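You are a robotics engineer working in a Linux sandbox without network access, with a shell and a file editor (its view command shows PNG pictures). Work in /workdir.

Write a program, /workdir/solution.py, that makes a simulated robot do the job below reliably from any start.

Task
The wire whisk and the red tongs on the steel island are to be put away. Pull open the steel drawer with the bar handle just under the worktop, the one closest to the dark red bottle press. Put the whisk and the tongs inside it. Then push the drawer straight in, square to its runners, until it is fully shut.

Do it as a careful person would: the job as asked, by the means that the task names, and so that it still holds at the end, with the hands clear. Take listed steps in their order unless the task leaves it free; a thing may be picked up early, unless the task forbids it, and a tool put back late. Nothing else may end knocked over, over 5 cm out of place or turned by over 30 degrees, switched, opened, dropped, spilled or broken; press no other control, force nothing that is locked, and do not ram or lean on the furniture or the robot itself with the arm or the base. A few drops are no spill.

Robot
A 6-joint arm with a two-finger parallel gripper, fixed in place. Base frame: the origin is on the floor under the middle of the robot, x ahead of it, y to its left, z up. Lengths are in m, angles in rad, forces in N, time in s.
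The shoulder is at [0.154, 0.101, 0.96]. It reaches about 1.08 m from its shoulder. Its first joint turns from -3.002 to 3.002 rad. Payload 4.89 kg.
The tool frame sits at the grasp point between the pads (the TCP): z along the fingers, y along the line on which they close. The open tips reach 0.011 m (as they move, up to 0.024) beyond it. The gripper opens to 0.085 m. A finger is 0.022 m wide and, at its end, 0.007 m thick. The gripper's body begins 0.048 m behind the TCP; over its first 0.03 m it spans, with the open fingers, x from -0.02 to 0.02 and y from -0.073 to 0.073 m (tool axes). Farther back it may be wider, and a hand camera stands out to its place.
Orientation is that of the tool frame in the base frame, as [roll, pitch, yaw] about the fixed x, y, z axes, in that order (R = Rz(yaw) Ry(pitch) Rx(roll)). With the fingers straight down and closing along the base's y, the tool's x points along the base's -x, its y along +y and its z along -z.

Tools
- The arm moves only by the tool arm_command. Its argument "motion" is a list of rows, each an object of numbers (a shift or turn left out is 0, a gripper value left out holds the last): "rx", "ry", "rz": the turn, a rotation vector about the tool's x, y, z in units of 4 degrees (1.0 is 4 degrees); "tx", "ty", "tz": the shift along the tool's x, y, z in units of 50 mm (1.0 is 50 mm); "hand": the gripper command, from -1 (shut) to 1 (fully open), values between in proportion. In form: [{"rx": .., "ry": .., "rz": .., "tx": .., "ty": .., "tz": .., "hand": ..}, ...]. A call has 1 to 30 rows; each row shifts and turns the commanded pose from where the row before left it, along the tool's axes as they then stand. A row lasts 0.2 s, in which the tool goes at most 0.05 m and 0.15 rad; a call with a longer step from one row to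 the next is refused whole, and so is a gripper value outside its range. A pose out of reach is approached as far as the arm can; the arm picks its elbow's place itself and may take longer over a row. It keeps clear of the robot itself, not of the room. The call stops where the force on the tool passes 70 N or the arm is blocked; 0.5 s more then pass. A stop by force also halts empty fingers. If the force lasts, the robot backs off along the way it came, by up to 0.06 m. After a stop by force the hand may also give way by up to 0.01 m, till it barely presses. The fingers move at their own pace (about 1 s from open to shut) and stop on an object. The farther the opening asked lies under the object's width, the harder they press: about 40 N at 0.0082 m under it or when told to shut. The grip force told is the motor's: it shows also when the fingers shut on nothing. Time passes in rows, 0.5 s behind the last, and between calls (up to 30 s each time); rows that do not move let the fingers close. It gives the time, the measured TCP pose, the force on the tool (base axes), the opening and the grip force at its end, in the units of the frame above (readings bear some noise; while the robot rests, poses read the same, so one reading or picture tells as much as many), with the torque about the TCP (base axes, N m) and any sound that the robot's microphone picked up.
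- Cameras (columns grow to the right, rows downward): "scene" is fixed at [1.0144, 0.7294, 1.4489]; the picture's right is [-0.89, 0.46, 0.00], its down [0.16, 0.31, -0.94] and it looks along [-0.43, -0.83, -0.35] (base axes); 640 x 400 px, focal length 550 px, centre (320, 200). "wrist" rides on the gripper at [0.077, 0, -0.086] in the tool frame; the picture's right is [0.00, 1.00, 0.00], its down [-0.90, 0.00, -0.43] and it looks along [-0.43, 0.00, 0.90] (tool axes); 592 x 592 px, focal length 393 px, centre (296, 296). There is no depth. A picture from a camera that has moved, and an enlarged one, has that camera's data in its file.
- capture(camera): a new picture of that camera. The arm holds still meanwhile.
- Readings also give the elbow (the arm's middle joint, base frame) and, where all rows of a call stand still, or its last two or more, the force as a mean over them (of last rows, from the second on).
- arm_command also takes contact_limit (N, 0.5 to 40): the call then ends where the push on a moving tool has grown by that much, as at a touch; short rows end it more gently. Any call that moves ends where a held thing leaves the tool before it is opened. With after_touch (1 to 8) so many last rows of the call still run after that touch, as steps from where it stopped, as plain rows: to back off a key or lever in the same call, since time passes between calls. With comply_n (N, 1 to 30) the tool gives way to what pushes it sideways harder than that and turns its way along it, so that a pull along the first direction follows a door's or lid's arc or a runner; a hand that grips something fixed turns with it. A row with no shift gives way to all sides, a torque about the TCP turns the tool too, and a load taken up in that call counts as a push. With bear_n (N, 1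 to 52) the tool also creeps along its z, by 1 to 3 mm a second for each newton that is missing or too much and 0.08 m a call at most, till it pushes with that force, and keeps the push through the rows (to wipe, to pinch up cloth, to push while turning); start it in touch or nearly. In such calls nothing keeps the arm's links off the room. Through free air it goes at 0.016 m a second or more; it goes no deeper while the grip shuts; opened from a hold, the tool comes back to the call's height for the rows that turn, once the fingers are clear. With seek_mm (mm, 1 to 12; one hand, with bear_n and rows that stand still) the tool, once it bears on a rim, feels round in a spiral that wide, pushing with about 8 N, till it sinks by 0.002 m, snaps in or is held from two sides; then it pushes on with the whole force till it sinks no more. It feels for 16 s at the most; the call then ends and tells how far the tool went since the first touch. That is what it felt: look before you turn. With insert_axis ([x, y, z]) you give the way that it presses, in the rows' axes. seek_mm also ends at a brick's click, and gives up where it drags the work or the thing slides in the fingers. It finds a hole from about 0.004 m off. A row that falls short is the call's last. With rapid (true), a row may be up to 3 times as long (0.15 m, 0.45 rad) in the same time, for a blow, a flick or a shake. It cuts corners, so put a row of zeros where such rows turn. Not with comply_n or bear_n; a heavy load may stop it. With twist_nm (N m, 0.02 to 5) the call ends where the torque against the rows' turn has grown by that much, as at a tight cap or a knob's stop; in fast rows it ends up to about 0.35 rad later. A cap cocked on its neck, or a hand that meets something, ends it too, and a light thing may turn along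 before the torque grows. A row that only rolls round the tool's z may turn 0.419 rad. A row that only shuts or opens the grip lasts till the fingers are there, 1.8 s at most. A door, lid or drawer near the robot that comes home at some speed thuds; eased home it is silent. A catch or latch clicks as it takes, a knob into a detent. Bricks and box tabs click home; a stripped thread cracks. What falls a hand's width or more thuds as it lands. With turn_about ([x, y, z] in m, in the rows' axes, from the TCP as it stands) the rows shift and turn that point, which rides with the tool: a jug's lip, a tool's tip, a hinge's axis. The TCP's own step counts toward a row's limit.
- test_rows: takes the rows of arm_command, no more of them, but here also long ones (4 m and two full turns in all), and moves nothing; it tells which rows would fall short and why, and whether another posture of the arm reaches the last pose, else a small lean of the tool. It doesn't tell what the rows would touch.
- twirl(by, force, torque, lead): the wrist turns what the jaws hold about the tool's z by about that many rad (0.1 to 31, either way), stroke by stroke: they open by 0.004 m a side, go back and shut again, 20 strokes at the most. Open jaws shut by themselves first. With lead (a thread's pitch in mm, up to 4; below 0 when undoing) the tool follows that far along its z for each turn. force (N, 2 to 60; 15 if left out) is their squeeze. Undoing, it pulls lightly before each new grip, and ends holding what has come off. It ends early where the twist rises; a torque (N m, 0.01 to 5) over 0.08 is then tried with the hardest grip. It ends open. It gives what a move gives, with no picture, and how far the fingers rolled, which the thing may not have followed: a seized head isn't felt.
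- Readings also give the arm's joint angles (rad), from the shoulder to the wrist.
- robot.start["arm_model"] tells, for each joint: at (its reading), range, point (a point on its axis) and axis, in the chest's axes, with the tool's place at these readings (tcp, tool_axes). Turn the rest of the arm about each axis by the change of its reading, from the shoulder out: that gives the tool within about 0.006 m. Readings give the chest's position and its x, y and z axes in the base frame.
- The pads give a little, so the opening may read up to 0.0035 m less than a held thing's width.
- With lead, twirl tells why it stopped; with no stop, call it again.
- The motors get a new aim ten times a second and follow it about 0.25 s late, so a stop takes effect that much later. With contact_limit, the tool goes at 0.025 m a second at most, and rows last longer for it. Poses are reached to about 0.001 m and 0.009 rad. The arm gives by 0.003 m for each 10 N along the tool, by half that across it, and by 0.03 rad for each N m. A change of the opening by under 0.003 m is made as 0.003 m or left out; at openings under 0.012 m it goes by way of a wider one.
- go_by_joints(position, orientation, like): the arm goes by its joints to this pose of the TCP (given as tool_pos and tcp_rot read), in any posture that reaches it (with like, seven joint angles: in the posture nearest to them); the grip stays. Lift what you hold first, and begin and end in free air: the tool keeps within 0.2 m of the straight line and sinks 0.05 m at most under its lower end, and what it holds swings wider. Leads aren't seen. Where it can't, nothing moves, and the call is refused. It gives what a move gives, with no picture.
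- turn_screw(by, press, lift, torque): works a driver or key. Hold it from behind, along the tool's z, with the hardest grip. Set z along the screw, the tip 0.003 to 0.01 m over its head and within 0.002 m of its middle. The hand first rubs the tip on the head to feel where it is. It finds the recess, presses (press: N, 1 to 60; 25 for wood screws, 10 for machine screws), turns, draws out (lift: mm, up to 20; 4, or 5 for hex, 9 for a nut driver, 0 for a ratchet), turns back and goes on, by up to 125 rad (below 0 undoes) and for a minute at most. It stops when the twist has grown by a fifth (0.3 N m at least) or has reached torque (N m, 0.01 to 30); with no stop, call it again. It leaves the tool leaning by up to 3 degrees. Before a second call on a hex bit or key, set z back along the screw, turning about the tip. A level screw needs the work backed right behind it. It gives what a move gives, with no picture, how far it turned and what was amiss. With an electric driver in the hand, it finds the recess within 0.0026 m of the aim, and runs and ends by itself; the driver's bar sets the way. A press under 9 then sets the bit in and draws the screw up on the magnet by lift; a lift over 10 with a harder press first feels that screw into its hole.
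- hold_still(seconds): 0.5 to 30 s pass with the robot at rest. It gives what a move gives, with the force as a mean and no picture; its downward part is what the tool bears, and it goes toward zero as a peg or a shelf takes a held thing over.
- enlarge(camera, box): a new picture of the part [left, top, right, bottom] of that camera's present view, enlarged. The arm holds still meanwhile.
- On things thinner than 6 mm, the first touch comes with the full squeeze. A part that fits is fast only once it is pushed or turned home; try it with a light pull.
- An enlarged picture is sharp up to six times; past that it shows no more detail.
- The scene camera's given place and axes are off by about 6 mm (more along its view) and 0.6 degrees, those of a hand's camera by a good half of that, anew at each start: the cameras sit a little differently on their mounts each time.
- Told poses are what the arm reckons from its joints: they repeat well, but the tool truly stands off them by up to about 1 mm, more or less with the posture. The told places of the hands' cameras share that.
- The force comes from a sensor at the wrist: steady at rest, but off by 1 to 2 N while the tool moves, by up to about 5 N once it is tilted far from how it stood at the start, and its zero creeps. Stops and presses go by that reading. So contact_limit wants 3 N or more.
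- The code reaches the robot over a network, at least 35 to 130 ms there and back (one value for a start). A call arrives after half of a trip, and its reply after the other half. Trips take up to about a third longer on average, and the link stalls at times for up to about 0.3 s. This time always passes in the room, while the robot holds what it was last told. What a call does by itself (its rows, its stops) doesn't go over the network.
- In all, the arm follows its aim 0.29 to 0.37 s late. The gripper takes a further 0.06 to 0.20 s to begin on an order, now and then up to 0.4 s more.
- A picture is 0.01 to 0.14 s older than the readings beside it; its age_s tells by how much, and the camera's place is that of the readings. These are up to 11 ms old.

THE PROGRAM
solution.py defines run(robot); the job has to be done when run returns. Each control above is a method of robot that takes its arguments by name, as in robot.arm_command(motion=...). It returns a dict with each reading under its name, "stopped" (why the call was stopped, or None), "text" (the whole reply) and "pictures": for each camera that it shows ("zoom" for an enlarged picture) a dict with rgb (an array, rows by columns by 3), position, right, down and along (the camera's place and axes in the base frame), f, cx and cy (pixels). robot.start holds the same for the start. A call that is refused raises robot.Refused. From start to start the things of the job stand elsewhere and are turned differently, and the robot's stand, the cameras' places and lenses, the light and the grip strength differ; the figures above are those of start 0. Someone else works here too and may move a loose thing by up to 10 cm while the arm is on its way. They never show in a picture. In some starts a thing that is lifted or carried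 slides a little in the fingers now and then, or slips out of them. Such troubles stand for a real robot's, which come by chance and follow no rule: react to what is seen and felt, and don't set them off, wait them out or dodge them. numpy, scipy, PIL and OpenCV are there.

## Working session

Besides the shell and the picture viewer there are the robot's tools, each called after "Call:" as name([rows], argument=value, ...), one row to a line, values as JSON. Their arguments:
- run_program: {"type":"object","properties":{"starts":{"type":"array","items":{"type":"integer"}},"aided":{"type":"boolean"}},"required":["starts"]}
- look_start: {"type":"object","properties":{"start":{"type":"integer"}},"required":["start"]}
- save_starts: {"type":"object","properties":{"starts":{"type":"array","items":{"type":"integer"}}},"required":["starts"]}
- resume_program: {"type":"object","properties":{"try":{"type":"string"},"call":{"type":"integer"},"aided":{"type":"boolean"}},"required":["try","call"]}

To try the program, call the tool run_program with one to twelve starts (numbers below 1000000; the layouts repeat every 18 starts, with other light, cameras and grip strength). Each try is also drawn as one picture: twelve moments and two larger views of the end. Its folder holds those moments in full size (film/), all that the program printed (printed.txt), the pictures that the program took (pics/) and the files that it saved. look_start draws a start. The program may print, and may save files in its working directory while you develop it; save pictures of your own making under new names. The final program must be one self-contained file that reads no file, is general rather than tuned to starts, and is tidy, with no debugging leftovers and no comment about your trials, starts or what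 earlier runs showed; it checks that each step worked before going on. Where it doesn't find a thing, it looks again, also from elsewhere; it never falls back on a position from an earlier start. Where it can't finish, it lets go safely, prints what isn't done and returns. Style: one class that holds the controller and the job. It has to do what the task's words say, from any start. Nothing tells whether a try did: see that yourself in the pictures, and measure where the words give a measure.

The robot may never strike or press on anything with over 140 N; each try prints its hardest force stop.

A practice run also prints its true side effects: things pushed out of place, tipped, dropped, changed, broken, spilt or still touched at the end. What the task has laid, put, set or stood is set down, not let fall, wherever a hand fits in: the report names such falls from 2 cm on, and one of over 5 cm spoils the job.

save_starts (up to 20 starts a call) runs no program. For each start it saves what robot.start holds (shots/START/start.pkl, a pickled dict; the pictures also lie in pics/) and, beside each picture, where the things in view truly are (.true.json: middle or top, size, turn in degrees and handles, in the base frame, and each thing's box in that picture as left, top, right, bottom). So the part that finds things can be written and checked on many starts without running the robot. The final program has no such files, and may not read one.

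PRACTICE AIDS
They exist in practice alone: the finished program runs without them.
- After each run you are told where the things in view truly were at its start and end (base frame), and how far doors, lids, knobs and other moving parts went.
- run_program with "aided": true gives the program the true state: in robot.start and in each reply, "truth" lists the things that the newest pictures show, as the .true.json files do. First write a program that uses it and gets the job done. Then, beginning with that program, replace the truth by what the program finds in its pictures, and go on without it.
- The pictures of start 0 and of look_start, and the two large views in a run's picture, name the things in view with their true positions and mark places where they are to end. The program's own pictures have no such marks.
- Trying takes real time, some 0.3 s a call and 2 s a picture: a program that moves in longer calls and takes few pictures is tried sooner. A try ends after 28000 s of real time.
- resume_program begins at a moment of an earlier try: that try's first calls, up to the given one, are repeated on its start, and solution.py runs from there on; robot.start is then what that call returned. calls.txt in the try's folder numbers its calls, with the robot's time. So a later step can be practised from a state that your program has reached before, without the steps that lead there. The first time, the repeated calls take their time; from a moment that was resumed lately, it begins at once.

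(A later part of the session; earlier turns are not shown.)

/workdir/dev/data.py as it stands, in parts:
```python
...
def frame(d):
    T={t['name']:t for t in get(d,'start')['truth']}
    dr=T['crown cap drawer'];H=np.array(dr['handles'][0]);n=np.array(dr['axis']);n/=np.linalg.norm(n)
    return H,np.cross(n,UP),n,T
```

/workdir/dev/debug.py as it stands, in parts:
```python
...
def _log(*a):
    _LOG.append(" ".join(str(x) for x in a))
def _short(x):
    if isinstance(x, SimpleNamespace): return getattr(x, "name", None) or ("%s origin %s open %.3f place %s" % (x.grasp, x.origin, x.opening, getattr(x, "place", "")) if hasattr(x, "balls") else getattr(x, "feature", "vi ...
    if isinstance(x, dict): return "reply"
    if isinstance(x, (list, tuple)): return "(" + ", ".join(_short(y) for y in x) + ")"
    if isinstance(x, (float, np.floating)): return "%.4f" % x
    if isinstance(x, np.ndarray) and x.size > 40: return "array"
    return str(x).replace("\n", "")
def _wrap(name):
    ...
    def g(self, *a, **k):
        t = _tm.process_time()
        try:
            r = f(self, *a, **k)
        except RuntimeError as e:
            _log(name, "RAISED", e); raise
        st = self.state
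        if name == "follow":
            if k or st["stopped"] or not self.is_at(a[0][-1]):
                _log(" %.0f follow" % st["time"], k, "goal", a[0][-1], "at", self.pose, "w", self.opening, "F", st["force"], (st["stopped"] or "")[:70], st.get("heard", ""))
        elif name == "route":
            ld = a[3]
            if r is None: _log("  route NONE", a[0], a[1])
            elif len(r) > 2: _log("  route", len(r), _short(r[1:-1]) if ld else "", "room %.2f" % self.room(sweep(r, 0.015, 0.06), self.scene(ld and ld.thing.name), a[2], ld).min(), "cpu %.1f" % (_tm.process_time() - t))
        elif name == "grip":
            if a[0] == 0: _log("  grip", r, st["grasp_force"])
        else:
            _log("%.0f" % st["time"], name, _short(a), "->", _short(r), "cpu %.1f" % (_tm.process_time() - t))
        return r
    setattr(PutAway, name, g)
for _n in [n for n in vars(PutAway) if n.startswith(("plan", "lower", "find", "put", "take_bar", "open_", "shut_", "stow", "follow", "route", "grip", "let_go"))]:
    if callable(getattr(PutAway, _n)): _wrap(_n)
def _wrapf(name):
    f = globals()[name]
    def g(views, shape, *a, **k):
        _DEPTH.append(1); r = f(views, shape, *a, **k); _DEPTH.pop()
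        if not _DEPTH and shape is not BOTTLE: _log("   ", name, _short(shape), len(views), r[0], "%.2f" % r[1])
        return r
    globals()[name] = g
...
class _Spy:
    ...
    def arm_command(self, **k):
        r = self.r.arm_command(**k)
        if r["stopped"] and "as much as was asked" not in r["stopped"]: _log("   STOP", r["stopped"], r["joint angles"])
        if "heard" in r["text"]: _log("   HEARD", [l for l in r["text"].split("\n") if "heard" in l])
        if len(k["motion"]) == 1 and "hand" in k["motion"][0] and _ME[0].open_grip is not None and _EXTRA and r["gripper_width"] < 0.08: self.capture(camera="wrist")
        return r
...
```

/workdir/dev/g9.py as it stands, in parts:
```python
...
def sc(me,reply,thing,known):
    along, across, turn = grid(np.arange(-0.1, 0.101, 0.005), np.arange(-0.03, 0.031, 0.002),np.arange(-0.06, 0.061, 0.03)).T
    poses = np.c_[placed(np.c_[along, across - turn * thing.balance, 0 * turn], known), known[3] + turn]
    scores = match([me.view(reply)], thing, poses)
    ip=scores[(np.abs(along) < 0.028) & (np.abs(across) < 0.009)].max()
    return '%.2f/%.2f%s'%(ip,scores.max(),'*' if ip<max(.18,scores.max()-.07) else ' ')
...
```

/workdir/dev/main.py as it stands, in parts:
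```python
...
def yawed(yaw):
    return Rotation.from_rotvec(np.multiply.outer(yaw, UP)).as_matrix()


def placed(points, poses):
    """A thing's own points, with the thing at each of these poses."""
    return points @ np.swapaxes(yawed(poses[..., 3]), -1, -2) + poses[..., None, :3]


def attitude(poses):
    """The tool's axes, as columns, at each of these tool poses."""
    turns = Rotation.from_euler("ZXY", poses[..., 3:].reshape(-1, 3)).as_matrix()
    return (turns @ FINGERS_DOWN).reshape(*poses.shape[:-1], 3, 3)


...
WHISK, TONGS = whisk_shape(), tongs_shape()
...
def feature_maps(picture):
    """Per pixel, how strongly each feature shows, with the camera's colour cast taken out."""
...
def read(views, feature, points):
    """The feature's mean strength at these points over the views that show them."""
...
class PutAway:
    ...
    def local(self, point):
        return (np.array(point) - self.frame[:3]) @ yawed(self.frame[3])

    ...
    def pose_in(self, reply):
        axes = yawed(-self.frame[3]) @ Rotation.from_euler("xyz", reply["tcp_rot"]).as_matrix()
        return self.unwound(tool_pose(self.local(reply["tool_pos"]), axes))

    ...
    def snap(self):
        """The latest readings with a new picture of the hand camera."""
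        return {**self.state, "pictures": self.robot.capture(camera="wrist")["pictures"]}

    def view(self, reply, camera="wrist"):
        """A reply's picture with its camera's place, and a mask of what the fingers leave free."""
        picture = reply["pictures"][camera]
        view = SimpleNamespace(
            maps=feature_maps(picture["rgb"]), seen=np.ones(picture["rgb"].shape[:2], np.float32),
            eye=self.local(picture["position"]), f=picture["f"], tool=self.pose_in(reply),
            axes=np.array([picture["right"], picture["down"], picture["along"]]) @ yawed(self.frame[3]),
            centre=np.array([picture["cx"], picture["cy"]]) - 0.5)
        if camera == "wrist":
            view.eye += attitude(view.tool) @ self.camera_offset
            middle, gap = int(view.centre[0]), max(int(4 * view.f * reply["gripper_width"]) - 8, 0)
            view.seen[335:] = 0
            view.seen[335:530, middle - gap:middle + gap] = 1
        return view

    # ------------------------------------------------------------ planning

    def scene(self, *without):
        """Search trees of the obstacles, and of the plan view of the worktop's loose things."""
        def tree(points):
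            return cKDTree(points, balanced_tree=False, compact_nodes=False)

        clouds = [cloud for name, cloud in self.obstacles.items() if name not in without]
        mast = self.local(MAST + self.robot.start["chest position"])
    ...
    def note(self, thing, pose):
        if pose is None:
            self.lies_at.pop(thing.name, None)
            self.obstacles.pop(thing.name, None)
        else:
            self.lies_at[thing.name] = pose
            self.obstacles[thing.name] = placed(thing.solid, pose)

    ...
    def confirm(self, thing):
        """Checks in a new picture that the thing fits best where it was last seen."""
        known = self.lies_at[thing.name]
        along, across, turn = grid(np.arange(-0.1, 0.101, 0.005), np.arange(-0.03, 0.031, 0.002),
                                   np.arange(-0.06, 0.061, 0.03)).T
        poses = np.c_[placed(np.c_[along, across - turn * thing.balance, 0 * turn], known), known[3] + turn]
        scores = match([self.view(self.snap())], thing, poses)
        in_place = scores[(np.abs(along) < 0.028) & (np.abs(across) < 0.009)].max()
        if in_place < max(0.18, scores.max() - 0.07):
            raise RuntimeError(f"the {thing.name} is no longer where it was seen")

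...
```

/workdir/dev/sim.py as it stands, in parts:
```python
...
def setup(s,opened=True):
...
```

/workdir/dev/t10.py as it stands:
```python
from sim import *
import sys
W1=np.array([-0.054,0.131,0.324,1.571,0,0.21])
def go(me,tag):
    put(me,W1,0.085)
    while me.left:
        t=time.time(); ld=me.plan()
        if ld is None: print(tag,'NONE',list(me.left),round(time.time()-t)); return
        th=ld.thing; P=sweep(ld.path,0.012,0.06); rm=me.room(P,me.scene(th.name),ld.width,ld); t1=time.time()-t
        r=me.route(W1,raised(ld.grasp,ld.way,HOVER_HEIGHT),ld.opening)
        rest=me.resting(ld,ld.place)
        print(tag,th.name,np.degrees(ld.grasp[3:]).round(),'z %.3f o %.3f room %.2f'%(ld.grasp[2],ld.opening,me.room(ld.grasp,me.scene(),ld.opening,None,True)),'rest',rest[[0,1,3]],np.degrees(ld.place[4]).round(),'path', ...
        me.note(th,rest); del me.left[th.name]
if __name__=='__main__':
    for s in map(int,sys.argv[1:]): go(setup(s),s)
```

```bash
cd /workdir/dev; cat > t12.py <<'E'
from t10 import *
rng=np.random.default_rng(int(sys.argv[1]))
for k in range(int(sys.argv[3])):
    s=int(rng.integers(18)); me=setup(s); th=(WHISK,TONGS)[rng.integers(2)]
    if th is TONGS: me.note(WHISK,np.array([.135,.172,-.201,0])); del me.left['whisk']
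    sc=me.scene(th.name)
    for _ in range(500):
        if sys.argv[2]=='move':
            a=rng.uniform(0,6.28); p=me.lies_at[th.name]+np.r_[rng.uniform(.03,.1)*np.array([np.cos(a),np.sin(a)]),0,0]
            if placed(np.array([[th.balance,0,0]]),p)[0,1]>.13: continue
        else:
            p=np.r_[rng.uniform(.11,.19),rng.uniform(.19,.33),-.201,rng.normal(0,.5)+np.pi*rng.integers(2)]; p[:3]-=th.balance*yawed(p[3])[:,0]; sc=me.scene(th.name,'contents')
        if sc.solid.query(placed(th.solid[::11],p))[0].min()>0.004: break
    else: continue
    me.note(th,p); me.left={th.name:th} if sys.argv[2]!='move' else me.left
    go(me,f'{s} {th.name} {p[[0,1,3]]}')
E
(timeout 570 python t12.py 0 move 25 > /tmp/a.txt & timeout 570 python t12.py 1 drawer 16 > /tmp/b.txt; wait); cat /tmp/a.txt /tmp/b.txt | cut -c1-190
```

```text
15 tongs [ 0.107 -0.103  1.571] tongs [90. 15. 14.] z 0.031 o 0.071 room 1.26 rest [0.272 0.233 3.142] 7.0 path 4 room 1.26 zmax 0.08 len 0.35 cpu 4 2
1 whisk [ 0.224 -0.029 -1.449] whisk [97. -5. 21.] z 0.029 o 0.044 room 1.22 rest [ 0.166  0.166 -3.037] -35.0 path 2 room 0.76 zmax 0.08 len 0.43 cpu 4 2
1 whisk [ 0.224 -0.029 -1.449] tongs [90. 15. 21.] z 0.031 o 0.071 room 1.34 rest [0.273 0.233 3.142] 7.0 path 4 room 1.21 zmax 0.08 len 0.37 cpu 4 2
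9 tongs [-0.139 -0.171  0.   ] tongs [180.   0.  14.] z 0.028 o 0.071 room 0.76 rest [0.028 0.243 0.   ] 7.0 path 6 room 1.08 zmax 0.23 len 0.91 cpu 10 4
10 tongs [ 0.089  0.061 -1.414] tongs [99. 15. 21.] z 0.031 o 0.071 room 1.25 rest [0.027 0.243 0.   ] 7.0 path 4 room 0.96 zmax 0.08 len 0.40 cpu 4 4
1 whisk [ 0.176 -0.008 -1.449] whisk [97.  5.  7.] z 0.028 o 0.036 room 0.89 rest [ 0.166  0.166 -3.037] -35.0 path 2 room 1.22 zmax 0.08 len 0.42 cpu 3 2
1 whisk [ 0.176 -0.008 -1.449] tongs [90. 15. 21.] z 0.031 o 0.071 room 1.34 rest [0.273 0.233 3.142] 7.0 path 4 room 1.21 zmax 0.08 len 0.37 cpu 4 2
6 whisk [ 0.216  0.016 -1.571] whisk [90. -5.  7.] z 0.028 o 0.044 room 1.31 rest [ 0.166  0.166 -3.037] -35.0 path 2 room 1.33 zmax 0.08 len 0.39 cpu 5 2
6 whisk [ 0.216  0.016 -1.571] tongs [90. 15. 21.] z 0.031 o 0.071 room 1.34 rest [0.273 0.233 3.142] 7.0 path 4 room 1.17 zmax 0.08 len 0.37 cpu 5 2
14 tongs [ 0.118  0.166 -1.379] tongs [101.   0.   0.] z 0.026 o 0.071 room 1.43 rest [0.028 0.243 0.   ] 7.0 path 4 room 1.11 zmax 0.08 len 0.31 cpu 5 2
10 whisk [0.194 0.034 1.623] whisk [93.  0. 14.] z 0.028 o 0.044 room 1.50 rest [ 0.134  0.171 -0.105] -35.0 path 2 room 0.92 zmax 0.08 len 0.45 cpu 4 2
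10 whisk [0.194 0.034 1.623] tongs [99. 15. 21.] z 0.031 o 0.071 room 1.25 rest [0.027 0.233 0.   ] 7.0 path 4 room 1.05 zmax 0.08 len 0.35 cpu 4 2
10 whisk [0.202 0.035 1.623] whisk [93.  0. 14.] z 0.028 o 0.044 room 1.41 rest [ 0.134  0.171 -0.105] -35.0 path 2 room 0.92 zmax 0.08 len 0.46 cpu 4 2
10 whisk [0.202 0.035 1.623] tongs [99. 15. 21.] z 0.031 o 0.071 room 1.25 rest [0.027 0.233 0.   ] 7.0 path 4 room 1.05 zmax 0.08 len 0.35 cpu 4 2
11 tongs [ 0.161  0.167 -1.501] tongs [94.  0.  7.] z 0.027 o 0.071 room 1.46 rest [0.028 0.243 0.   ] 7.0 path 4 room 1.18 zmax 0.08 len 0.33 cpu 5 2
15 tongs [ 0.124 -0.194  1.571] tongs [90. -5. 28.] z 0.029 o 0.071 room 1.31 rest [0.272 0.233 3.142] 7.0 path 4 room 1.16 zmax 0.08 len 0.42 cpu 4 4
5 tongs [ 0.172 -0.082  1.571] tongs [90.  0.  7.] z 0.027 o 0.071 room 1.44 rest [0.272 0.233 3.142] 7.0 path 4 room 1.27 zmax 0.08 len 0.34 cpu 5 2
17 tongs [ 0.142 -0.142  1.571] tongs [90.  0. 21.] z 0.028 o 0.071 room 1.38 rest [0.273 0.233 3.142] 7.0 path 4 room 1.20 zmax 0.08 len 0.38 cpu 4 2
2 tongs [ 0.208 -0.148  1.571] tongs [90. -5. 21.] z 0.029 o 0.071 room 1.20 rest [0.273 0.233 3.142] 7.0 path 4 room 1.17 zmax 0.08 len 0.40 cpu 4 2
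6 whisk [ 0.233  0.005 -1.571] whisk [ 90. -10.   7.] z 0.029 o 0.044 room 1.23 rest [ 0.166  0.166 -3.037] -35.0 path 2 room 0.88 zmax 0.08 len 0.40 cpu 5 2
6 whisk [ 0.233  0.005 -1.571] tongs [90. 15. 21.] z 0.031 o 0.071 room 1.34 rest [0.273 0.233 3.142] 7.0 path 4 room 1.17 zmax 0.08 len 0.37 cpu 5 2
5 whisk [ 0.225 -0.103  1.431] whisk [262.   0. -35.] z 0.028 o 0.044 room 0.63 rest [0.135 0.174 0.   ] 35.0 path 4 room 0.27 zmax 0.08 len 0.55 cpu 6 4
5 whisk [ 0.225 -0.103  1.431] tongs [90. 15. 21.] z 0.031 o 0.071 room 1.34 rest [0.273 0.238 3.142] 7.0 path 4 room 1.11 zmax 0.08 len 0.38 cpu 4 2
17 whisk [ 0.209 -0.019  1.536] whisk [268.   5. -28.] z 0.029 o 0.044 room 1.31 rest [0.135 0.174 0.   ] 35.0 path 2 room 1.20 zmax 0.08 len 0.48 cpu 3 2
17 whisk [ 0.209 -0.019  1.536] tongs [90. 15. 21.] z 0.031 o 0.071 room 1.34 rest [0.273 0.238 3.142] 7.0 path 4 room 1.19 zmax 0.08 len 0.38 cpu 4 2
14 tongs [ 0.1    0.132 -1.379] tongs [101.   0.   0.] z 0.026 o 0.071 room 1.22 rest [0.028 0.243 0.   ] 7.0 path 4 room 1.29 zmax 0.08 len 0.34 cpu 4 2
8 tongs [ 0.162 -0.114  1.571] tongs [90.  0. 14.] z 0.028 o 0.071 room 1.42 rest [0.272 0.233 3.142] 7.0 path 4 room 1.19 zmax 0.08 len 0.36 cpu 5 2
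4 whisk [ 0.235 -0.038  1.571] whisk [270.  10. -35.] z 0.030 o 0.044 room 0.98 rest [0.116 0.173 0.105] 35.0 path 4 room 0.77 zmax 0.08 len 0.50 cpu 4 2
4 whisk [ 0.235 -0.038  1.571] tongs [90. 15.  7.] z 0.030 o 0.071 room 1.21 rest [0.272 0.238 3.142] 7.0 path 4 room 1.20 zmax 0.08 len 0.34 cpu 4 2
2 whisk [0.17  0.059 1.414] whisk [81.  0.  0.] z 0.026 o 0.030 room 0.31 rest [ 0.134  0.171 -0.105] -35.0 path 2 room 1.02 zmax 0.08 len 0.41 cpu 2 2
2 whisk [0.17  0.059 1.414] tongs [90. 15. 21.] z 0.031 o 0.071 room 1.34 rest [0.027 0.233 0.   ] -7.0 path 2 room 1.50 zmax 0.08 len 0.37 cpu 3 2
15 tongs [ 0.136 -0.2    1.571] tongs [ 90. -10.  28.] z 0.030 o 0.071 room 1.27 rest [0.272 0.233 3.142] 7.0 path 4 room 1.16 zmax 0.08 len 0.43 cpu 4 4
8 whisk [ 0.219 -0.013  1.606] whisk [272.  10. -28.] z 0.030 o 0.044 room 1.36 rest [0.135 0.174 0.   ] 35.0 path 2 room 1.20 zmax 0.08 len 0.48 cpu 3 2
8 whisk [ 0.219 -0.013  1.606] tongs [90. 15. 21.] z 0.031 o 0.071 room 1.34 rest [0.273 0.238 3.142] 7.0 path 4 room 1.14 zmax 0.08 len 0.38 cpu 4 2
10 tongs [ 0.1    0.116 -1.414] tongs [99.  0.  7.] z 0.027 o 0.071 room 1.17 rest [0.028 0.243 0.   ] 7.0 path 4 room 1.23 zmax 0.08 len 0.35 cpu 5 2
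1 whisk [ 0.217 -0.013 -1.449] whisk [97. -5. 14.] z 0.029 o 0.044 room 1.37 rest [ 0.166  0.166 -3.037] -35.0 path 2 room 0.94 zmax 0.08 len 0.42 cpu 4 2
1 whisk [ 0.217 -0.013 -1.449] tongs [90. 15. 21.] z 0.031 o 0.071 room 1.34 rest [0.273 0.233 3.142] 7.0 path 4 room 1.21 zmax 0.08 len 0.37 cpu 4 2
8 tongs [0.034 0.273 0.291] tongs [17.  0.  7.] z -0.174 o 0.071 room 1.44 rest [0.028 0.243 0.   ] -7.0 path 2 room 1.50 zmax 0.08 len 0.06 cpu 4 4
11 tongs [0.223 0.327 3.415] tongs [16.  0.  0.] z -0.175 o 0.071 room 1.29 rest [ 0.272  0.233 -3.142] -7.0 path 2 room 1.50 zmax 0.08 len 0.07 cpu 6 2
5 whisk [0.104 0.253 3.161] NONE ['whisk'] 20
6 whisk [0.156 0.227 0.004] whisk [  0. -14.   0.] z -0.172 o 0.044 room 1.50 rest [0.135 0.25  0.   ] 0.0 path 2 room 1.50 zmax 0.08 len 0.06 cpu 5 2
5 whisk [ 0.206  0.3   -0.945] whisk [126.  21.  -7.] z -0.168 o 0.044 room 1.31 rest [0.135 0.233 0.   ] 7.0 path 2 room 0.77 zmax 0.08 len 0.25 cpu 4 2
5 tongs [0.262 0.267 2.888] tongs [165.   0.   0.] z -0.175 o 0.071 room 1.37 rest [0.272 0.233 3.142] 7.0 path 2 room 1.50 zmax 0.08 len 0.05 cpu 4 2
9 tongs [0.27  0.254 2.732] tongs [157.   0.   0.] z -0.175 o 0.071 room 1.43 rest [0.272 0.233 3.142] 7.0 path 2 room 1.50 zmax 0.08 len 0.07 cpu 5 2
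14 whisk [0.143 0.323 0.457] whisk [206.   0. -28.] z -0.173 o 0.044 room 1.25 rest [0.135 0.233 0.   ] 7.0 path 2 room 1.50 zmax 0.08 len 0.09 cpu 3 4
15 tongs [0.263 0.231 3.169] tongs [  2. -14.   7.] z -0.171 o 0.063 room 0.97 rest [ 0.272  0.233 -3.142] -7.0 path 2 room 1.50 zmax 0.08 len 0.04 cpu 4 4
11 whisk [0.148 0.236 2.908] whisk [167.  14.   7.] z -0.171 o 0.044 room 1.42 rest [0.165 0.233 3.142] 7.0 path 2 room 1.50 zmax 0.08 len 0.05 cpu 5 2
12 tongs [0.06  0.31  0.127] tongs [187.   0. -35.] z -0.173 o 0.074 room 0.76 rest [0.049 0.224 0.105] 14.0 path 2 room 1.50 zmax 0.08 len 0.05 cpu 3 2
8 whisk [0.114 0.269 3.268] whisk [ 7.  0. 21.] z -0.173 o 0.044 room 1.19 rest [ 0.165  0.25  -3.142] 0.0 path 2 room 1.50 zmax 0.08 len 0.06 cpu 4 4
8 tongs [ 0.069  0.312 -0.055] tongs [177.   0.   0.] z -0.175 o 0.071 room 1.44 rest [0.028 0.243 0.   ] 7.0 path 2 room 1.50 zmax 0.08 len 0.05 cpu 4 4
11 whisk [ 0.196  0.203 -0.598] NONE ['whisk'] 18
5 whisk [0.146 0.213 3.141] whisk [180.  21.   0.] z -0.169 o 0.044 room 1.38 rest [0.165 0.233 3.142] 7.0 path 2 room 1.50 zmax 0.08 len 0.06 cpu 3 2
5 whisk [ 0.144  0.222 -1.125] NONE ['whisk'] 18
```

```bash
cd /workdir; python - <<'E'
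s=open('dev/main.py').read()
a=s.index("    def view(self"); b=s.index("    # ------------------------------------------------------------ planning")
s=s[:a]+'''    def view(self, reply, camera="wrist", scale=1.0):
        """A reply's picture with its camera's place, and a mask of what the fingers leave free."""
        def scaled(image):
            return cv2.resize(image, None, fx=scale, fy=scale, interpolation=cv2.INTER_AREA)

        picture, tool = reply["pictures"][camera], self.pose_in(reply)
        eye, seen = self.local(picture["position"]), np.ones(picture["rgb"].shape[:2], np.float32)
        if camera == "wrist":
            eye += attitude(tool) @ self.camera_offset
            middle, gap = int(picture["cx"]), max(int(4 * picture["f"] * reply["gripper_width"]) - 8, 0)
            seen[335:] = 0
            seen[335:530, middle - gap:middle + gap] = 1
        return SimpleNamespace(
            maps=feature_maps(scaled(picture["rgb"])), seen=scaled(seen), eye=eye, tool=tool,
            axes=np.array([picture["right"], picture["down"], picture["along"]]) @ yawed(self.frame[3]),
            f=scale * picture["f"], centre=scale * np.array([picture["cx"], picture["cy"]]) - 0.5)

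'''+s[b:]
open('dev/main.py','w').write(s)
E
cd dev; sed -i 's/me.view(reply)\]/me.view(reply,scale=float(sys.argv[2 if me.pose[2]>0.08 else 3]))]/' g9.py; python g9.py '014_*' 0.5 0.25 | sort -k3,5; echo;  python g9.py '014_*' 0.75 0.375 | sort -k3,5
```

```text
014_start11 16 tongs z 0.03 [ 0.01 -0.  ] | 0.64/0.64  0.31/0.64* 0.36/0.64* 0.22/0.64* 0.16/0.64* 0.05/0.64* 0.01/0.10* 0.00/0.03*
014_start12 16 tongs z 0.03 [ 0.01 -0.  ] | 0.65/0.65  0.32/0.65* 0.60/0.65  0.22/0.65* 0.17/0.65* 0.07/0.65* 0.04/0.13* 0.01/0.06*
014_start3 20 tongs z 0.03 [ 0.01 -0.  ] | 0.70/0.70  0.46/0.70* 0.60/0.70* 0.22/0.70* 0.25/0.70* 0.10/0.70* 0.00/0.08* 0.01/0.06*
014_start7 19 tongs z 0.03 [0.01 0.  ] | 0.60/0.60  0.30/0.60* 0.46/0.60* 0.23/0.60* 0.18/0.60* 0.09/0.60* 0.00/0.06* 0.00/0.05*
014_start9 16 tongs z 0.03 [ 0. -0.] | 0.67/0.67  0.38/0.67* 0.41/0.67* 0.23/0.67* 0.17/0.67* 0.13/0.67* 0.02/0.09* 0.03/0.07*
014_start11 15 tongs z 0.14 [ 0.01 -0.  ] | 0.86/0.86  0.36/0.86* 0.28/0.86* 0.25/0.86* 0.16/0.86* 0.04/0.86* 0.05/0.07* 0.02/0.03*
014_start12 15 tongs z 0.14 [ 0.01 -0.  ] | 0.70/0.70  0.31/0.70* 0.29/0.70* 0.19/0.70* 0.20/0.70* 0.04/0.70* 0.01/0.07* 0.00/0.04*
014_start3 19 tongs z 0.14 [ 0.01 -0.  ] | 0.70/0.70  0.32/0.70* 0.33/0.70* 0.21/0.70* 0.20/0.70* 0.05/0.70* 0.00/0.06* 0.01/0.05*
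014_start7 18 tongs z 0.14 [0.01 0.  ] | 0.73/0.73  0.29/0.73* 0.38/0.73* 0.24/0.73* 0.16/0.73* 0.02/0.73* 0.02/0.07* 0.00/0.05*
014_start9 15 tongs z 0.14 [ 0. -0.] | 0.70/0.70  0.34/0.70* 0.35/0.70* 0.27/0.70* 0.16/0.70* 0.15/0.70* 0.04/0.06* 0.04/0.07*
014_start11 10 whisk z 0.03 [-0.  0.] | 0.36/0.36  0.23/0.36* 0.32/0.36  0.09/0.36* 0.28/0.36* 0.10/0.36* 0.10/0.11* 0.00/0.00*
014_start12 10 whisk z 0.03 [0. 0.] | 0.38/0.38  0.30/0.38* 0.35/0.38  0.09/0.38* 0.29/0.38* 0.06/0.38* 0.06/0.06* 0.02/0.08*
014_start3 10 whisk z 0.03 [-0.06  0.  ] | 0.26/0.44* 0.14/0.40* 0.44/0.44  0.08/0.22* 0.44/0.44  0.22/0.44* 0.04/0.09* 0.03/0.07*
014_start3 14 whisk z 0.03 [-0.  0.] | 0.38/0.38  0.34/0.38  0.37/0.38  0.16/0.37* 0.30/0.38* 0.15/0.38* 0.09/0.12* 0.03/0.04*
014_start7 13 whisk z 0.03 [-0.01  0.01] | 0.43/0.43  0.34/0.43* 0.38/0.43  0.12/0.43* 0.29/0.43* 0.28/0.43* 0.09/0.11* 0.00/0.00*
014_start9 10 whisk z 0.03 [-0.  0.] | 0.45/0.45  0.33/0.45* 0.39/0.45  0.12/0.45* 0.31/0.45* 0.21/0.45* 0.10/0.10* 0.05/0.07*
014_start11 9 whisk z 0.14 [-0.  0.] | 0.52/0.52  0.34/0.52* 0.47/0.52  0.26/0.52* 0.47/0.52  0.07/0.52* 0.10/0.10* -0.00/0.13*
014_start12 9 whisk z 0.14 [0. 0.] | 0.55/0.55  0.38/0.55* 0.49/0.55  0.25/0.55* 0.47/0.55* 0.14/0.55* 0.10/0.12* 0.06/0.07*
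014_start3 13 whisk z 0.14 [-0.  0.] | 0.55/0.55  0.37/0.55* 0.53/0.55  0.22/0.55* 0.45/0.55* 0.22/0.55* 0.07/0.10* 0.02/0.08*
014_start3 9 whisk z 0.14 [-0.  0.] | 0.46/0.46  0.31/0.46* 0.42/0.46  0.22/0.46* 0.36/0.46* 0.13/0.46* 0.21/0.22  0.01/0.10*
014_start7 12 whisk z 0.14 [-0.01  0.01] | 0.59/0.59  0.40/0.59* 0.50/0.59* 0.25/0.59* 0.45/0.59* 0.33/0.59* 0.05/0.08* 0.00/0.01*
014_start7 9 whisk z 0.14 [-0.  0.] | 0.58/0.58  0.42/0.58* 0.51/0.58* 0.26/0.58* 0.46/0.58* 0.34/0.58* 0.11/0.11* 0.00/0.01*
014_start9 9 whisk z 0.14 [-0.  0.] | 0.56/0.56  0.39/0.56* 0.44/0.56* 0.22/0.56* 0.44/0.56* 0.17/0.56* 0.10/0.10* 0.04/0.04*

014_start11 16 tongs z 0.03 [ 0.01 -0.  ] | 0.65/0.65  0.33/0.65* 0.41/0.65* 0.23/0.65* 0.17/0.65* 0.05/0.65* 0.01/0.11* 0.00/0.03*
014_start12 16 tongs z 0.03 [ 0.01 -0.  ] | 0.66/0.66  0.32/0.66* 0.60/0.66  0.22/0.66* 0.20/0.66* 0.07/0.66* 0.03/0.14* 0.01/0.07*
014_start3 20 tongs z 0.03 [ 0.01 -0.  ] | 0.73/0.73  0.52/0.73* 0.64/0.73* 0.23/0.72* 0.25/0.73* 0.11/0.73* 0.00/0.08* 0.00/0.06*
014_start7 19 tongs z 0.03 [0.01 0.  ] | 0.63/0.63  0.30/0.63* 0.51/0.63* 0.23/0.63* 0.19/0.63* 0.09/0.63* 0.00/0.06* 0.00/0.05*
014_start9 16 tongs z 0.03 [ 0. -0.] | 0.71/0.71  0.40/0.71* 0.43/0.71* 0.26/0.71* 0.18/0.71* 0.14/0.71* 0.04/0.09* 0.03/0.09*
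014_start11 15 tongs z 0.14 [ 0.01 -0.  ] | 0.89/0.89  0.37/0.89* 0.29/0.89* 0.25/0.89* 0.18/0.89* 0.04/0.89* 0.06/0.07* 0.03/0.04*
014_start12 15 tongs z 0.14 [ 0.01 -0.  ] | 0.72/0.72  0.31/0.72* 0.32/0.72* 0.21/0.72* 0.21/0.72* 0.04/0.72* 0.01/0.07* 0.01/0.04*
014_start3 19 tongs z 0.14 [ 0.01 -0.  ] | 0.70/0.70  0.32/0.70* 0.35/0.70* 0.21/0.70* 0.20/0.70* 0.06/0.70* 0.00/0.06* 0.00/0.05*
014_start7 18 tongs z 0.14 [0.01 0.  ] | 0.73/0.73  0.29/0.73* 0.40/0.73* 0.24/0.73* 0.18/0.73* 0.03/0.73* 0.02/0.07* 0.00/0.05*
014_start9 15 tongs z 0.14 [ 0. -0.] | 0.73/0.73  0.36/0.73* 0.40/0.73* 0.28/0.73* 0.18/0.73* 0.16/0.73* 0.04/0.07* 0.04/0.05*
014_start11 10 whisk z 0.03 [-0.  0.] | 0.40/0.40  0.25/0.40* 0.35/0.40  0.09/0.40* 0.30/0.40* 0.09/0.40* 0.06/0.06* 0.00/0.00*
014_start12 10 whisk z 0.03 [0. 0.] | 0.37/0.37  0.26/0.37* 0.35/0.37  0.10/0.37* 0.27/0.37* 0.03/0.37* 0.03/0.03* 0.03/0.09*
014_start3 10 whisk z 0.03 [-0.06  0.  ] | 0.26/0.45* 0.20/0.44* 0.45/0.45  0.10/0.21* 0.45/0.45  0.22/0.45* 0.04/0.09* 0.04/0.06*
014_start3 14 whisk z 0.03 [-0.  0.] | 0.36/0.36  0.31/0.36  0.34/0.36  0.14/0.34* 0.27/0.36* 0.15/0.36* 0.08/0.08* 0.02/0.02*
014_start7 13 whisk z 0.03 [-0.01  0.01] | 0.41/0.41  0.35/0.41  0.36/0.41  0.17/0.41* 0.26/0.41* 0.23/0.41* 0.08/0.10* 0.00/0.00*
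014_start9 10 whisk z 0.03 [-0.  0.] | 0.45/0.45  0.34/0.45* 0.40/0.45  0.10/0.45* 0.31/0.45* 0.18/0.45* 0.07/0.07* 0.04/0.05*
014_start11 9 whisk z 0.14 [-0.  0.] | 0.53/0.53  0.35/0.53* 0.46/0.53* 0.26/0.53* 0.46/0.53* 0.10/0.53* 0.05/0.05* 0.00/0.08*
014_start12 9 whisk z 0.14 [0. 0.] | 0.54/0.54  0.35/0.54* 0.46/0.54* 0.25/0.54* 0.44/0.54* 0.13/0.54* 0.07/0.08* 0.07/0.07*
014_start3 13 whisk z 0.14 [-0.  0.] | 0.51/0.51  0.33/0.51* 0.49/0.51  0.23/0.51* 0.41/0.51* 0.14/0.51* 0.06/0.06* 0.01/0.09*
014_start3 9 whisk z 0.14 [-0.  0.] | 0.43/0.43  0.30/0.43* 0.40/0.43  0.24/0.43* 0.33/0.43* 0.08/0.43* 0.14/0.14* 0.00/0.09*
014_start7 12 whisk z 0.14 [-0.01  0.01] | 0.53/0.53  0.38/0.53* 0.47/0.53  0.27/0.53* 0.42/0.53* 0.28/0.53* 0.01/0.05* 0.00/0.01*
014_start7 9 whisk z 0.14 [-0.  0.] | 0.53/0.53  0.40/0.53* 0.47/0.53  0.28/0.53* 0.43/0.53* 0.29/0.53* 0.07/0.07* 0.00/0.01*
014_start9 9 whisk z 0.14 [-0.  0.] | 0.53/0.53  0.37/0.53* 0.45/0.53* 0.21/0.53* 0.42/0.53* 0.16/0.53* 0.06/0.06* 0.02/0.03*
```

```bash
cd /workdir; python - <<'E'
s=open('dev/main.py').read()
s=s.replace("scores = match([self.view(self.snap())], thing, poses)","scores = match([self.view(self.snap(), scale=0.375)], thing, poses)")
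s=s.replace("max(0.18, scores.max() - 0.07)","max(0.2, scores.max() - 0.045)")
s=s.replace('''"""Checks in a new picture that''','''"""Checks in a new picture from close by that''')
open('dev/main.py','w').write(s)
s=open('dev/debug.py').read()
s=s.replace('"put", "take_bar",','"put", "confirm", "sight", "take_bar",')
s=s.replace('''        elif name == "grip":''','''        elif name == "sight_bar": _log("  sight_bar", self.bar, self.shut_bar)
        elif name == "grip":''')
s=s.replace("_ME[0].open_grip","_ME[0].shut_grip")
s=s.replace('''def _wrapf(name):''','''_match = match
def match(views, shape, poses):
    r = _match(views, shape, poses)
    if len(views) == 1 and len(poses) in (6355, 380): _log("    match", _short(shape), "%.2f" % r.max(), np.unravel_index(r.argmax(), (41, 31, 5)) - np.array([20, 15, 2]) if len(poses) > 400 else "")
    return r
def _wrapf(name):''')
open('dev/debug.py','w').write(s)
E
cat dev/main.py dev/debug.py > solution.py; python -c "import solution"; python -m pyflakes dev/main.py
```

```text
python3.13: No module named pyflakes
```

Call:
run_program(starts=[4,6,15,5,8,10,13,14], aided=true)

```text
start 4: the program ran to its end; ended at 183 s after 80 calls; force stops 0; side effects: none; picture: runs/018_start4/film.png
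truly, at the start (base frame, m): crown cap drawer middle [0.55, -0.598, 0.736], slid to 0.0 (shut 0.0, open 0.32); whisk middle [0.6, -0.6, 0.927], turned 90.0 degrees; tongs middle [0.484, -0.564, 0.915], turned 90.0 degrees; glass juice bottle middle [0.22, -0.63, 1.01], turned -180.0 degrees; capper lever middle [0.4, -0.695, 1.298], turned to 100.0 degrees (shut 100.0, open -4.0); glass juice bottle middle [0.12, -0.63, 1.01], turned -180.0 degrees; crown cap middle [0.22, -0.52, 0.902], turned 90.0 degrees; crown cap middle [0.15, -0.52, 0.902], turned 90.0 degrees
truly, at the end (base frame, m): crown cap drawer middle [0.55, -0.598, 0.736], slid to 0.0 (shut 0.0, open 0.32); tongs middle [0.556, -0.665, 0.714], turned 1.0 degrees
truly, parts that move: crown cap drawer slides from 0 (shut) to 320 (open) mm: 0 at the start, 0 to 320 on the way, 0 at the end; capper lever turns from 100 (shut) to -4 (open) degrees: 100 at the start, 100 to 100 on the way, 100 at the end
Done: the whisk and the tongs are in the drawer, and it is shut.

start 6: the program ran to its end; ended at 176 s after 80 calls; force stops 0; side effects: none; picture: runs/018_start6/film.png
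truly, at the start (base frame, m): crown cap drawer middle [0.55, -0.598, 0.736], slid to 0.0 (shut 0.0, open 0.32); whisk middle [0.605, -0.576, 0.927], turned -90.0 degrees; tongs middle [0.496, -0.625, 0.915], turned 90.0 degrees; glass juice bottle middle [0.22, -0.63, 1.01], turned -180.0 degrees; crown cap middle [0.22, -0.52, 0.902], turned 90.0 degrees; crown cap middle [0.15, -0.52, 0.902], turned 90.0 degrees; glass juice bottle middle [0.12, -0.63, 1.01], turned -180.0 degrees; capper lever middle [0.4, -0.695, 1.298], turned to 100.0 degrees (shut 100.0, open -4.0)
truly, at the end (base frame, m): crown cap drawer middle [0.55, -0.598, 0.736], slid to 0.0 (shut 0.0, open 0.32); tongs middle [0.563, -0.666, 0.714], turned 0.0 degrees
truly, parts that move: crown cap drawer slides from 0 (shut) to 320 (open) mm: 0 at the start, 0 to 320 on the way, 0 at the end; capper lever turns from 100 (shut) to -4 (open) degrees: 100 at the start, 100 to 100 on the way, 100 at the end
Done: the whisk and the tongs are in the drawer, and it is shut.

start 15: the program ran to its end; ended at 187 s after 80 calls; force stops 0; side effects: none; picture: runs/018_start15/film.png
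truly, at the start (base frame, m): crown cap drawer middle [0.599, 0.5, 0.736], slid to 0.0 (shut 0.0, open 0.32); whisk middle [0.609, 0.519, 0.927], turned -2.0 degrees; tongs middle [0.625, 0.445, 0.915], turned 180.0 degrees
truly, at the end (base frame, m): crown cap drawer middle [0.599, 0.5, 0.736], slid to 0.0 (shut 0.0, open 0.32); tongs middle [0.663, 0.509, 0.714], turned 91.0 degrees
truly, parts that move: crown cap drawer slides from 0 (shut) to 320 (open) mm: 0 at the start, 0 to 320 on the way, 0 at the end; capper lever turns from 100 (shut) to -4 (open) degrees: 100 at the start, 100 to 100 on the way, 100 at the end
Done: the whisk and the tongs are in the drawer, and it is shut.

start 5: the program ran to its end; ended at 185 s after 80 calls; force stops 0; side effects: none; picture: runs/018_start5/film.png
truly, at the start (base frame, m): crown cap drawer middle [0.812, -0.105, 0.736], slid to 0.0 (shut 0.0, open 0.32); whisk middle [0.851, -0.076, 0.927], turned 127.0 degrees; tongs middle [0.792, -0.162, 0.915], turned 135.0 degrees
truly, at the end (base frame, m): crown cap drawer middle [0.812, -0.105, 0.736], slid to -0.0 (shut 0.0, open 0.32); whisk middle [0.931, -0.218, 0.726], turned 44.0 degrees; tongs middle [0.869, -0.149, 0.714], turned 44.0 degrees
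truly, parts that move: crown cap drawer slides from 0 (shut) to 320 (open) mm: 0 at the start, 0 to 320 on the way, -0 at the end; capper lever turns from 100 (shut) to -4 (open) degrees: 100 at the start, 100 to 100 on the way, 100 at the end
Done: the whisk and the tongs are in the drawer, and it is shut.

start 8: the program ran to its end; ended at 217 s after 94 calls; force stops 0; side effects: none; picture: runs/018_start8/film.png
truly, at the start (base frame, m): crown cap drawer middle [0.741, -0.105, 0.736], slid to 0.0 (shut 0.0, open 0.32); whisk middle [0.762, -0.069, 0.927], turned 137.0 degrees; tongs middle [0.722, -0.162, 0.915], turned 135.0 degrees
truly, at the end (base frame, m): crown cap drawer middle [0.741, -0.105, 0.736], slid to 0.0 (shut 0.0, open 0.32); tongs middle [0.796, -0.146, 0.714], turned 45.0 degrees
truly, parts that move: crown cap drawer slides from 0 (shut) to 320 (open) mm: 0 at the start, 0 to 320 on the way, 0 at the end; capper lever turns from 100 (shut) to -4 (open) degrees: 100 at the start, 100 to 100 on the way, 100 at the end
Trouble: the whisk slipped from the fingers.
Done: the whisk and the tongs are in the drawer, and it is shut.

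start 10: the program ran to its end; ended at 184 s after 80 calls; force stops 0; side effects: none; picture: runs/018_start10/film.png
truly, at the start (base frame, m): crown cap drawer middle [0.741, -0.105, 0.736], slid to 0.0 (shut 0.0, open 0.32); whisk middle [0.764, -0.073, 0.927], turned 138.0 degrees; tongs middle [0.71, -0.173, 0.916], turned -36.0 degrees; capper lever middle [0.704, -0.28, 1.298], turned to 100.0 degrees (shut 100.0, open -4.0); glass juice bottle middle [0.53, -0.361, 1.01], turned -135.0 degrees; crown cap middle [0.453, -0.283, 0.902], turned 135.0 degrees; sugar cane length middle [0.845, -0.017, 0.912], turned -131.0 degrees; crown cap middle [0.403, -0.332, 0.902], turned 135.0 degrees; glass juice bottle middle [0.46, -0.431, 1.01], turned -135.0 degrees; sugar cane length middle [0.88, 0.018, 0.912], turned -133.0 degrees
truly, at the end (base frame, m): crown cap drawer middle [0.741, -0.105, 0.736], slid to 0.0 (shut 0.0, open 0.32); whisk middle [0.864, -0.217, 0.726], turned 44.0 degrees; tongs middle [0.791, -0.148, 0.714], turned 46.0 degrees
truly, parts that move: crown cap drawer slides from 0 (shut) to 320 (open) mm: 0 at the start, 0 to 320 on the way, 0 at the end; capper lever turns from 100 (shut) to -4 (open) degrees: 100 at the start, 100 to 100 on the way, 100 at the end
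Done: the whisk and the tongs are in the drawer, and it is shut.

start 13: the program ran to its end; ended at 185 s after 80 calls; force stops 0; side effects: none; picture: runs/018_start13/film.png
truly, at the start (base frame, m): crown cap drawer middle [0.812, -0.105, 0.736], slid to 0.0 (shut 0.0, open 0.32); whisk middle [0.849, -0.071, 0.927], turned 135.0 degrees; tongs middle [0.759, -0.101, 0.915], turned 138.0 degrees
truly, at the end (base frame, m): crown cap drawer middle [0.812, -0.105, 0.736], slid to 0.0 (shut 0.0, open 0.32); tongs middle [0.866, -0.145, 0.714], turned 45.0 degrees
truly, parts that move: crown cap drawer slides from 0 (shut) to 320 (open) mm: 0 at the start, 0 to 320 on the way, 0 at the end; capper lever turns from 100 (shut) to -4 (open) degrees: 100 at the start, 100 to 100 on the way, 100 at the end
Done: the whisk and the tongs are in the drawer, and it is shut.

start 14: the program ran to its end; ended at 188 s after 80 calls; force stops 0; side effects: none; picture: runs/018_start14/film.png
truly, at the start (base frame, m): crown cap drawer middle [0.741, -0.105, 0.736], slid to 0.0 (shut 0.0, open 0.32); whisk middle [0.778, -0.071, 0.927], turned 135.0 degrees; tongs middle [0.705, -0.128, 0.915], turned -34.0 degrees
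truly, at the end (base frame, m): crown cap drawer middle [0.741, -0.105, 0.736], slid to 0.0 (shut 0.0, open 0.32); tongs middle [0.793, -0.143, 0.714], turned 46.0 degrees
truly, parts that move: crown cap drawer slides from 0 (shut) to 320 (open) mm: 0 at the start, 0 to 320 on the way, 0 at the end; capper lever turns from 100 (shut) to -4 (open) degrees: 100 at the start, 100 to 100 on the way, 100 at the end
Done: the whisk and the tongs are in the drawer, and it is shut.
```

```bash
cd /workdir; tail -n +17 runs/018_start8/log.txt | cut -c1-250 | head -48; for s in 4 6 15 5 8 10 13 14; do echo $s $(grep -h "match\|sight_bar" runs/018_start$s/log.txt | tr -s ' ' | sed 's/match//' | tr '\n' ' '); done; grep -h "route\|HEARD\|STOP" runs/018_start*/log.txt | cut -c1-200
```

```text
  route 4  room 0.55 cpu 0.6
   cap 5  TRUE whisk [0.191 0.026 0.025] 1.6 t0 TRUE tongs [ 0.097 -0.011  0.013] 1.57 t0
   cap 6  TRUE whisk [0.191 0.026 0.025] 1.6 t0 TRUE tongs [ 0.097 -0.011  0.013] 1.57 t0
   cap 7  TRUE whisk [0.191 0.026 0.025] 1.6 t0 TRUE tongs [ 0.097 -0.011  0.013] 1.57 t0
   cap 8  TRUE whisk [0.191 0.026 0.025] 1.6 t0 TRUE tongs [ 0.097 -0.011  0.013] 1.57 t0
    search whisk 2 [ 0.192 -0.002  0.     1.608] 0.79
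    search tongs 2 [ 0.11  -0.145  0.     1.57 ] 0.82
55 plan () -> [ 0.194 -0.026  0.029  4.749 -0.087 -0.367] origin [-0.033  0.     0.019] open 0.044 place [ 0.116  0.185 -0.17   3.037  0.611 -0.367] cpu 4.6
   cap 9  TRUE whisk [0.191 0.026 0.025] 1.6 t0 TRUE tongs [ 0.097 -0.011  0.013] 1.57 t0
    match whisk 0.49 [-1  1  1]
69 confirm (whisk) -> None cpu 0.4
 74 follow {'contact_limit': 5} goal [ 0.194 -0.026  0.029  4.749 -0.087 -0.367] at [ 0.194 -0.026  0.029  4.748 -0.086 -0.366] w 0.0445 F [-0.6, -0.2, -0.1]  
   cap 10  TRUE whisk [0.191 0.026 0.025] 1.6 t0 TRUE tongs [ 0.097 -0.011  0.013] 1.57 t0
    match whisk 0.38 [1 1 1]
74 confirm (whisk) -> None cpu 0.5
  grip 0.0203 38.5
   STOP stopped in row 5: the held thing left the tool; the commanded pose is now the measured one [-0.197, 0.403, 0.0, 1.62, 2.299, 1.819, -2.302]
 78 follow {} goal [ 0.134  0.36   0.08   3.037  0.611 -0.367] at [ 0.183  0.047  0.08   4.429  0.045 -0.367] w 0.0 F [-0.8, -0.7, -1.0] stopped in row 5: the held thing left the tool; the commanded pose is  
put_down RAISED the whisk slipped from the fingers
78 let_go () -> None cpu 0.0
   cap 11  TRUE whisk [0.168 0.054 0.019] 1.53 t72 TRUE tongs [ 0.096 -0.011  0.013] 1.57 t0
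   cap 12  TRUE whisk [0.168 0.054 0.019] 1.53 t72 TRUE tongs [ 0.096 -0.011  0.013] 1.57 t0
    search whisk 2 [0.173 0.03  0.    1.603] 0.76
    search tongs 2 [ 0.111 -0.144  0.     1.571] 0.81
88 plan () -> [0.175 0.004 0.029 1.603 0.087 0.244] origin [0.032 0.    0.022] open 0.036 place [ 0.113  0.181 -0.171  0.    -0.611  0.244] cpu 4.5
   cap 13  TRUE whisk [0.168 0.054 0.019] 1.53 t72 TRUE tongs [ 0.096 -0.011  0.013] 1.57 t0
    match whisk 0.49 [-1 -2 -1]
99 confirm (whisk) -> None cpu 0.5
 103 follow {'contact_limit': 5} goal [0.175 0.004 0.029 1.603 0.087 0.244] at [0.177 0.005 0.029 1.602 0.092 0.247] w 0.0364 F [-0.8, -0.2, 0.0]  
   cap 14  TRUE whisk [0.168 0.054 0.019] 1.53 t72 TRUE tongs [ 0.096 -0.011  0.013] 1.57 t0
    match whisk 0.43 [-15  -2   2]
103 confirm (whisk) -> None cpu 0.6
  grip 0.0203 38.8
 122 follow {'contact_limit': 5} goal [ 0.112  0.173 -0.183 -0.008 -0.608  0.24 ] at [ 0.113  0.178 -0.173 -0.011 -0.609  0.234] w 0.02 F [-1.7, -0.3, -0.8] stopped in row 11: the force on the tool changed by as much as was ask 
122 lower ([ 0.113  0.356  0.08   0.    -0.611  0.244], [ 0.113  0.181 -0.171  0.    -0.611  0.244]) -> True cpu 0.0
  route 4  room 0.55 cpu 0.5
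   cap 15  TRUE whisk [ 0.163  0.175 -0.186] 6.24 t108 TRUE tongs [ 0.095 -0.011  0.013] 1.57 t0
   cap 16  TRUE whisk [ 0.163  0.175 -0.186] 6.24 t108 TRUE tongs [ 0.095 -0.011  0.013] 1.57 t0
    search whisk 2 [ 0.136  0.165 -0.203  0.021] 0.80
135 put_down () -> None cpu 1.5
   cap 17  TRUE whisk [ 0.163  0.175 -0.186] 6.24 t108 TRUE tongs [ 0.095 -0.011  0.013] 1.57 t0
   cap 18  TRUE whisk [ 0.163  0.175 -0.186] 6.24 t108 TRUE tongs [ 0.095 -0.011  0.013] 1.57 t0
    search tongs 2 [ 0.111 -0.145  0.     1.576] 0.83
140 plan () -> [ 0.115 -0.022  0.031  1.576  0.262  0.367] origin [-0.103  0.     0.073] open 0.071 place [ 0.153  0.25  -0.174  0.     0.     0.367] cpu 3.3
   cap 19  TRUE whisk [ 0.163  0.175 -0.186] 6.24 t108 TRUE tongs [ 0.095 -0.011  0.013] 1.57 t0
    match tongs 0.69 [0 0 0]
148 confirm (tongs) -> None cpu 0.2
 152 follow {'contact_limit': 5} goal [ 0.115 -0.022  0.031  1.576  0.262  0.367] at [ 0.114 -0.022  0.031  1.572  0.261  0.371] w 0.0707 F [-1.0, 0.0, 0.4]  
4 whisk 0.53 [-1 0 -1] whisk 0.44 [-1 2 0] tongs 0.72 [0 0 0] tongs 0.68 [0 0 0] steel 0.89 sight_bar [ 0.151 0.188 -0.137] [ 0.151 0.191 -0.137]
6 whisk 0.66 [-1 0 0] whisk 0.30 [0 1 1] tongs 0.72 [-1 0 0] tongs 0.76 [-3 0 0] steel 0.80 sight_bar [ 0.153 0.186 -0.134] [ 0.153 0.192 -0.134]
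15 whisk 0.55 [-2 0 0] whisk 0.34 [1 1 1] tongs 0.71 [-2 1 0] tongs 0.74 [-5 1 0] steel 0.69 sight_bar [ 0.152 0.194 -0.13 ] [ 0.152 0.195 -0.13 ]
5 whisk 0.51 [-1 1 0] whisk 0.36 [-2 -1 0] tongs 0.71 [-2 0 0] tongs 0.70 [-4 1 0] steel 0.80 sight_bar [ 0.149 0.191 -0.131] [ 0.149 0.192 -0.131]
8 whisk 0.49 [-1 1 1] whisk 0.38 [1 1 1] whisk 0.49 [-1 -2 -1] whisk 0.43 [-15 -2 2] tongs 0.69 [0 0 0] tongs 0.76 [-2 1 0] steel 0.86 sight_bar [ 0.152 0.186 -0.137] [ 0.152 0.19 -0.137]
10 whisk 0.50 [-1 -1 1] whisk 0.40 [ 0 -2 0] tongs 0.77 [0 0 0] tongs 0.69 [0 0 1] steel 0.86 sight_bar [ 0.152 0.181 -0.142] [ 0.152 0.189 -0.142]
13 whisk 0.52 [-1 0 1] whisk 0.41 [0 0 0] tongs 0.75 [-1 0 0] tongs 0.53 [0 0 0] steel 0.82 sight_bar [ 0.149 0.192 -0.133] [ 0.149 0.194 -0.133]
14 whisk 0.49 [-1 2 0] whisk 0.34 [0 2 1] tongs 0.85 [1 0 0] tongs 0.65 [0 0 1] steel 0.88 sight_bar [ 0.152 0.187 -0.134] [ 0.152 0.193 -0.134]
  route 4  room 0.62 cpu 0.3
  route 4  room 0.50 cpu 0.6
  route 4 [[0.073 0.086 0.08  2.104 0.183 0.224] [0.09  0.175 0.077 2.663 0.096 0.207]] room 1.12 cpu 0.9
  route 4  room 0.48 cpu 0.2
  route 4  room -0.15 cpu 0.3
  route 4  room 0.54 cpu 0.2
  route 4  room 0.68 cpu 0.6
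  route 4 [[0.099 0.125 0.079 2.273 0.161 0.125] [0.103 0.197 0.079 2.676 0.06  0.114]] room 1.23 cpu 0.8
  route 4  room 0.10 cpu 0.2
  route 4  room 0.49 cpu 0.1
  route 4  room 0.57 cpu 0.2
  route 4  room 0.38 cpu 0.1
  route 4  room 0.31 cpu 0.2
  route 4  room 0.55 cpu 0.3
  route 4  room 0.55 cpu 0.6
   STOP stopped in row 5: the held thing left the tool; the commanded pose is now the measured one [-0.197, 0.403, 0.0, 1.62, 2.299, 1.819, -2.302]
  route 4  room 0.55 cpu 0.5
```

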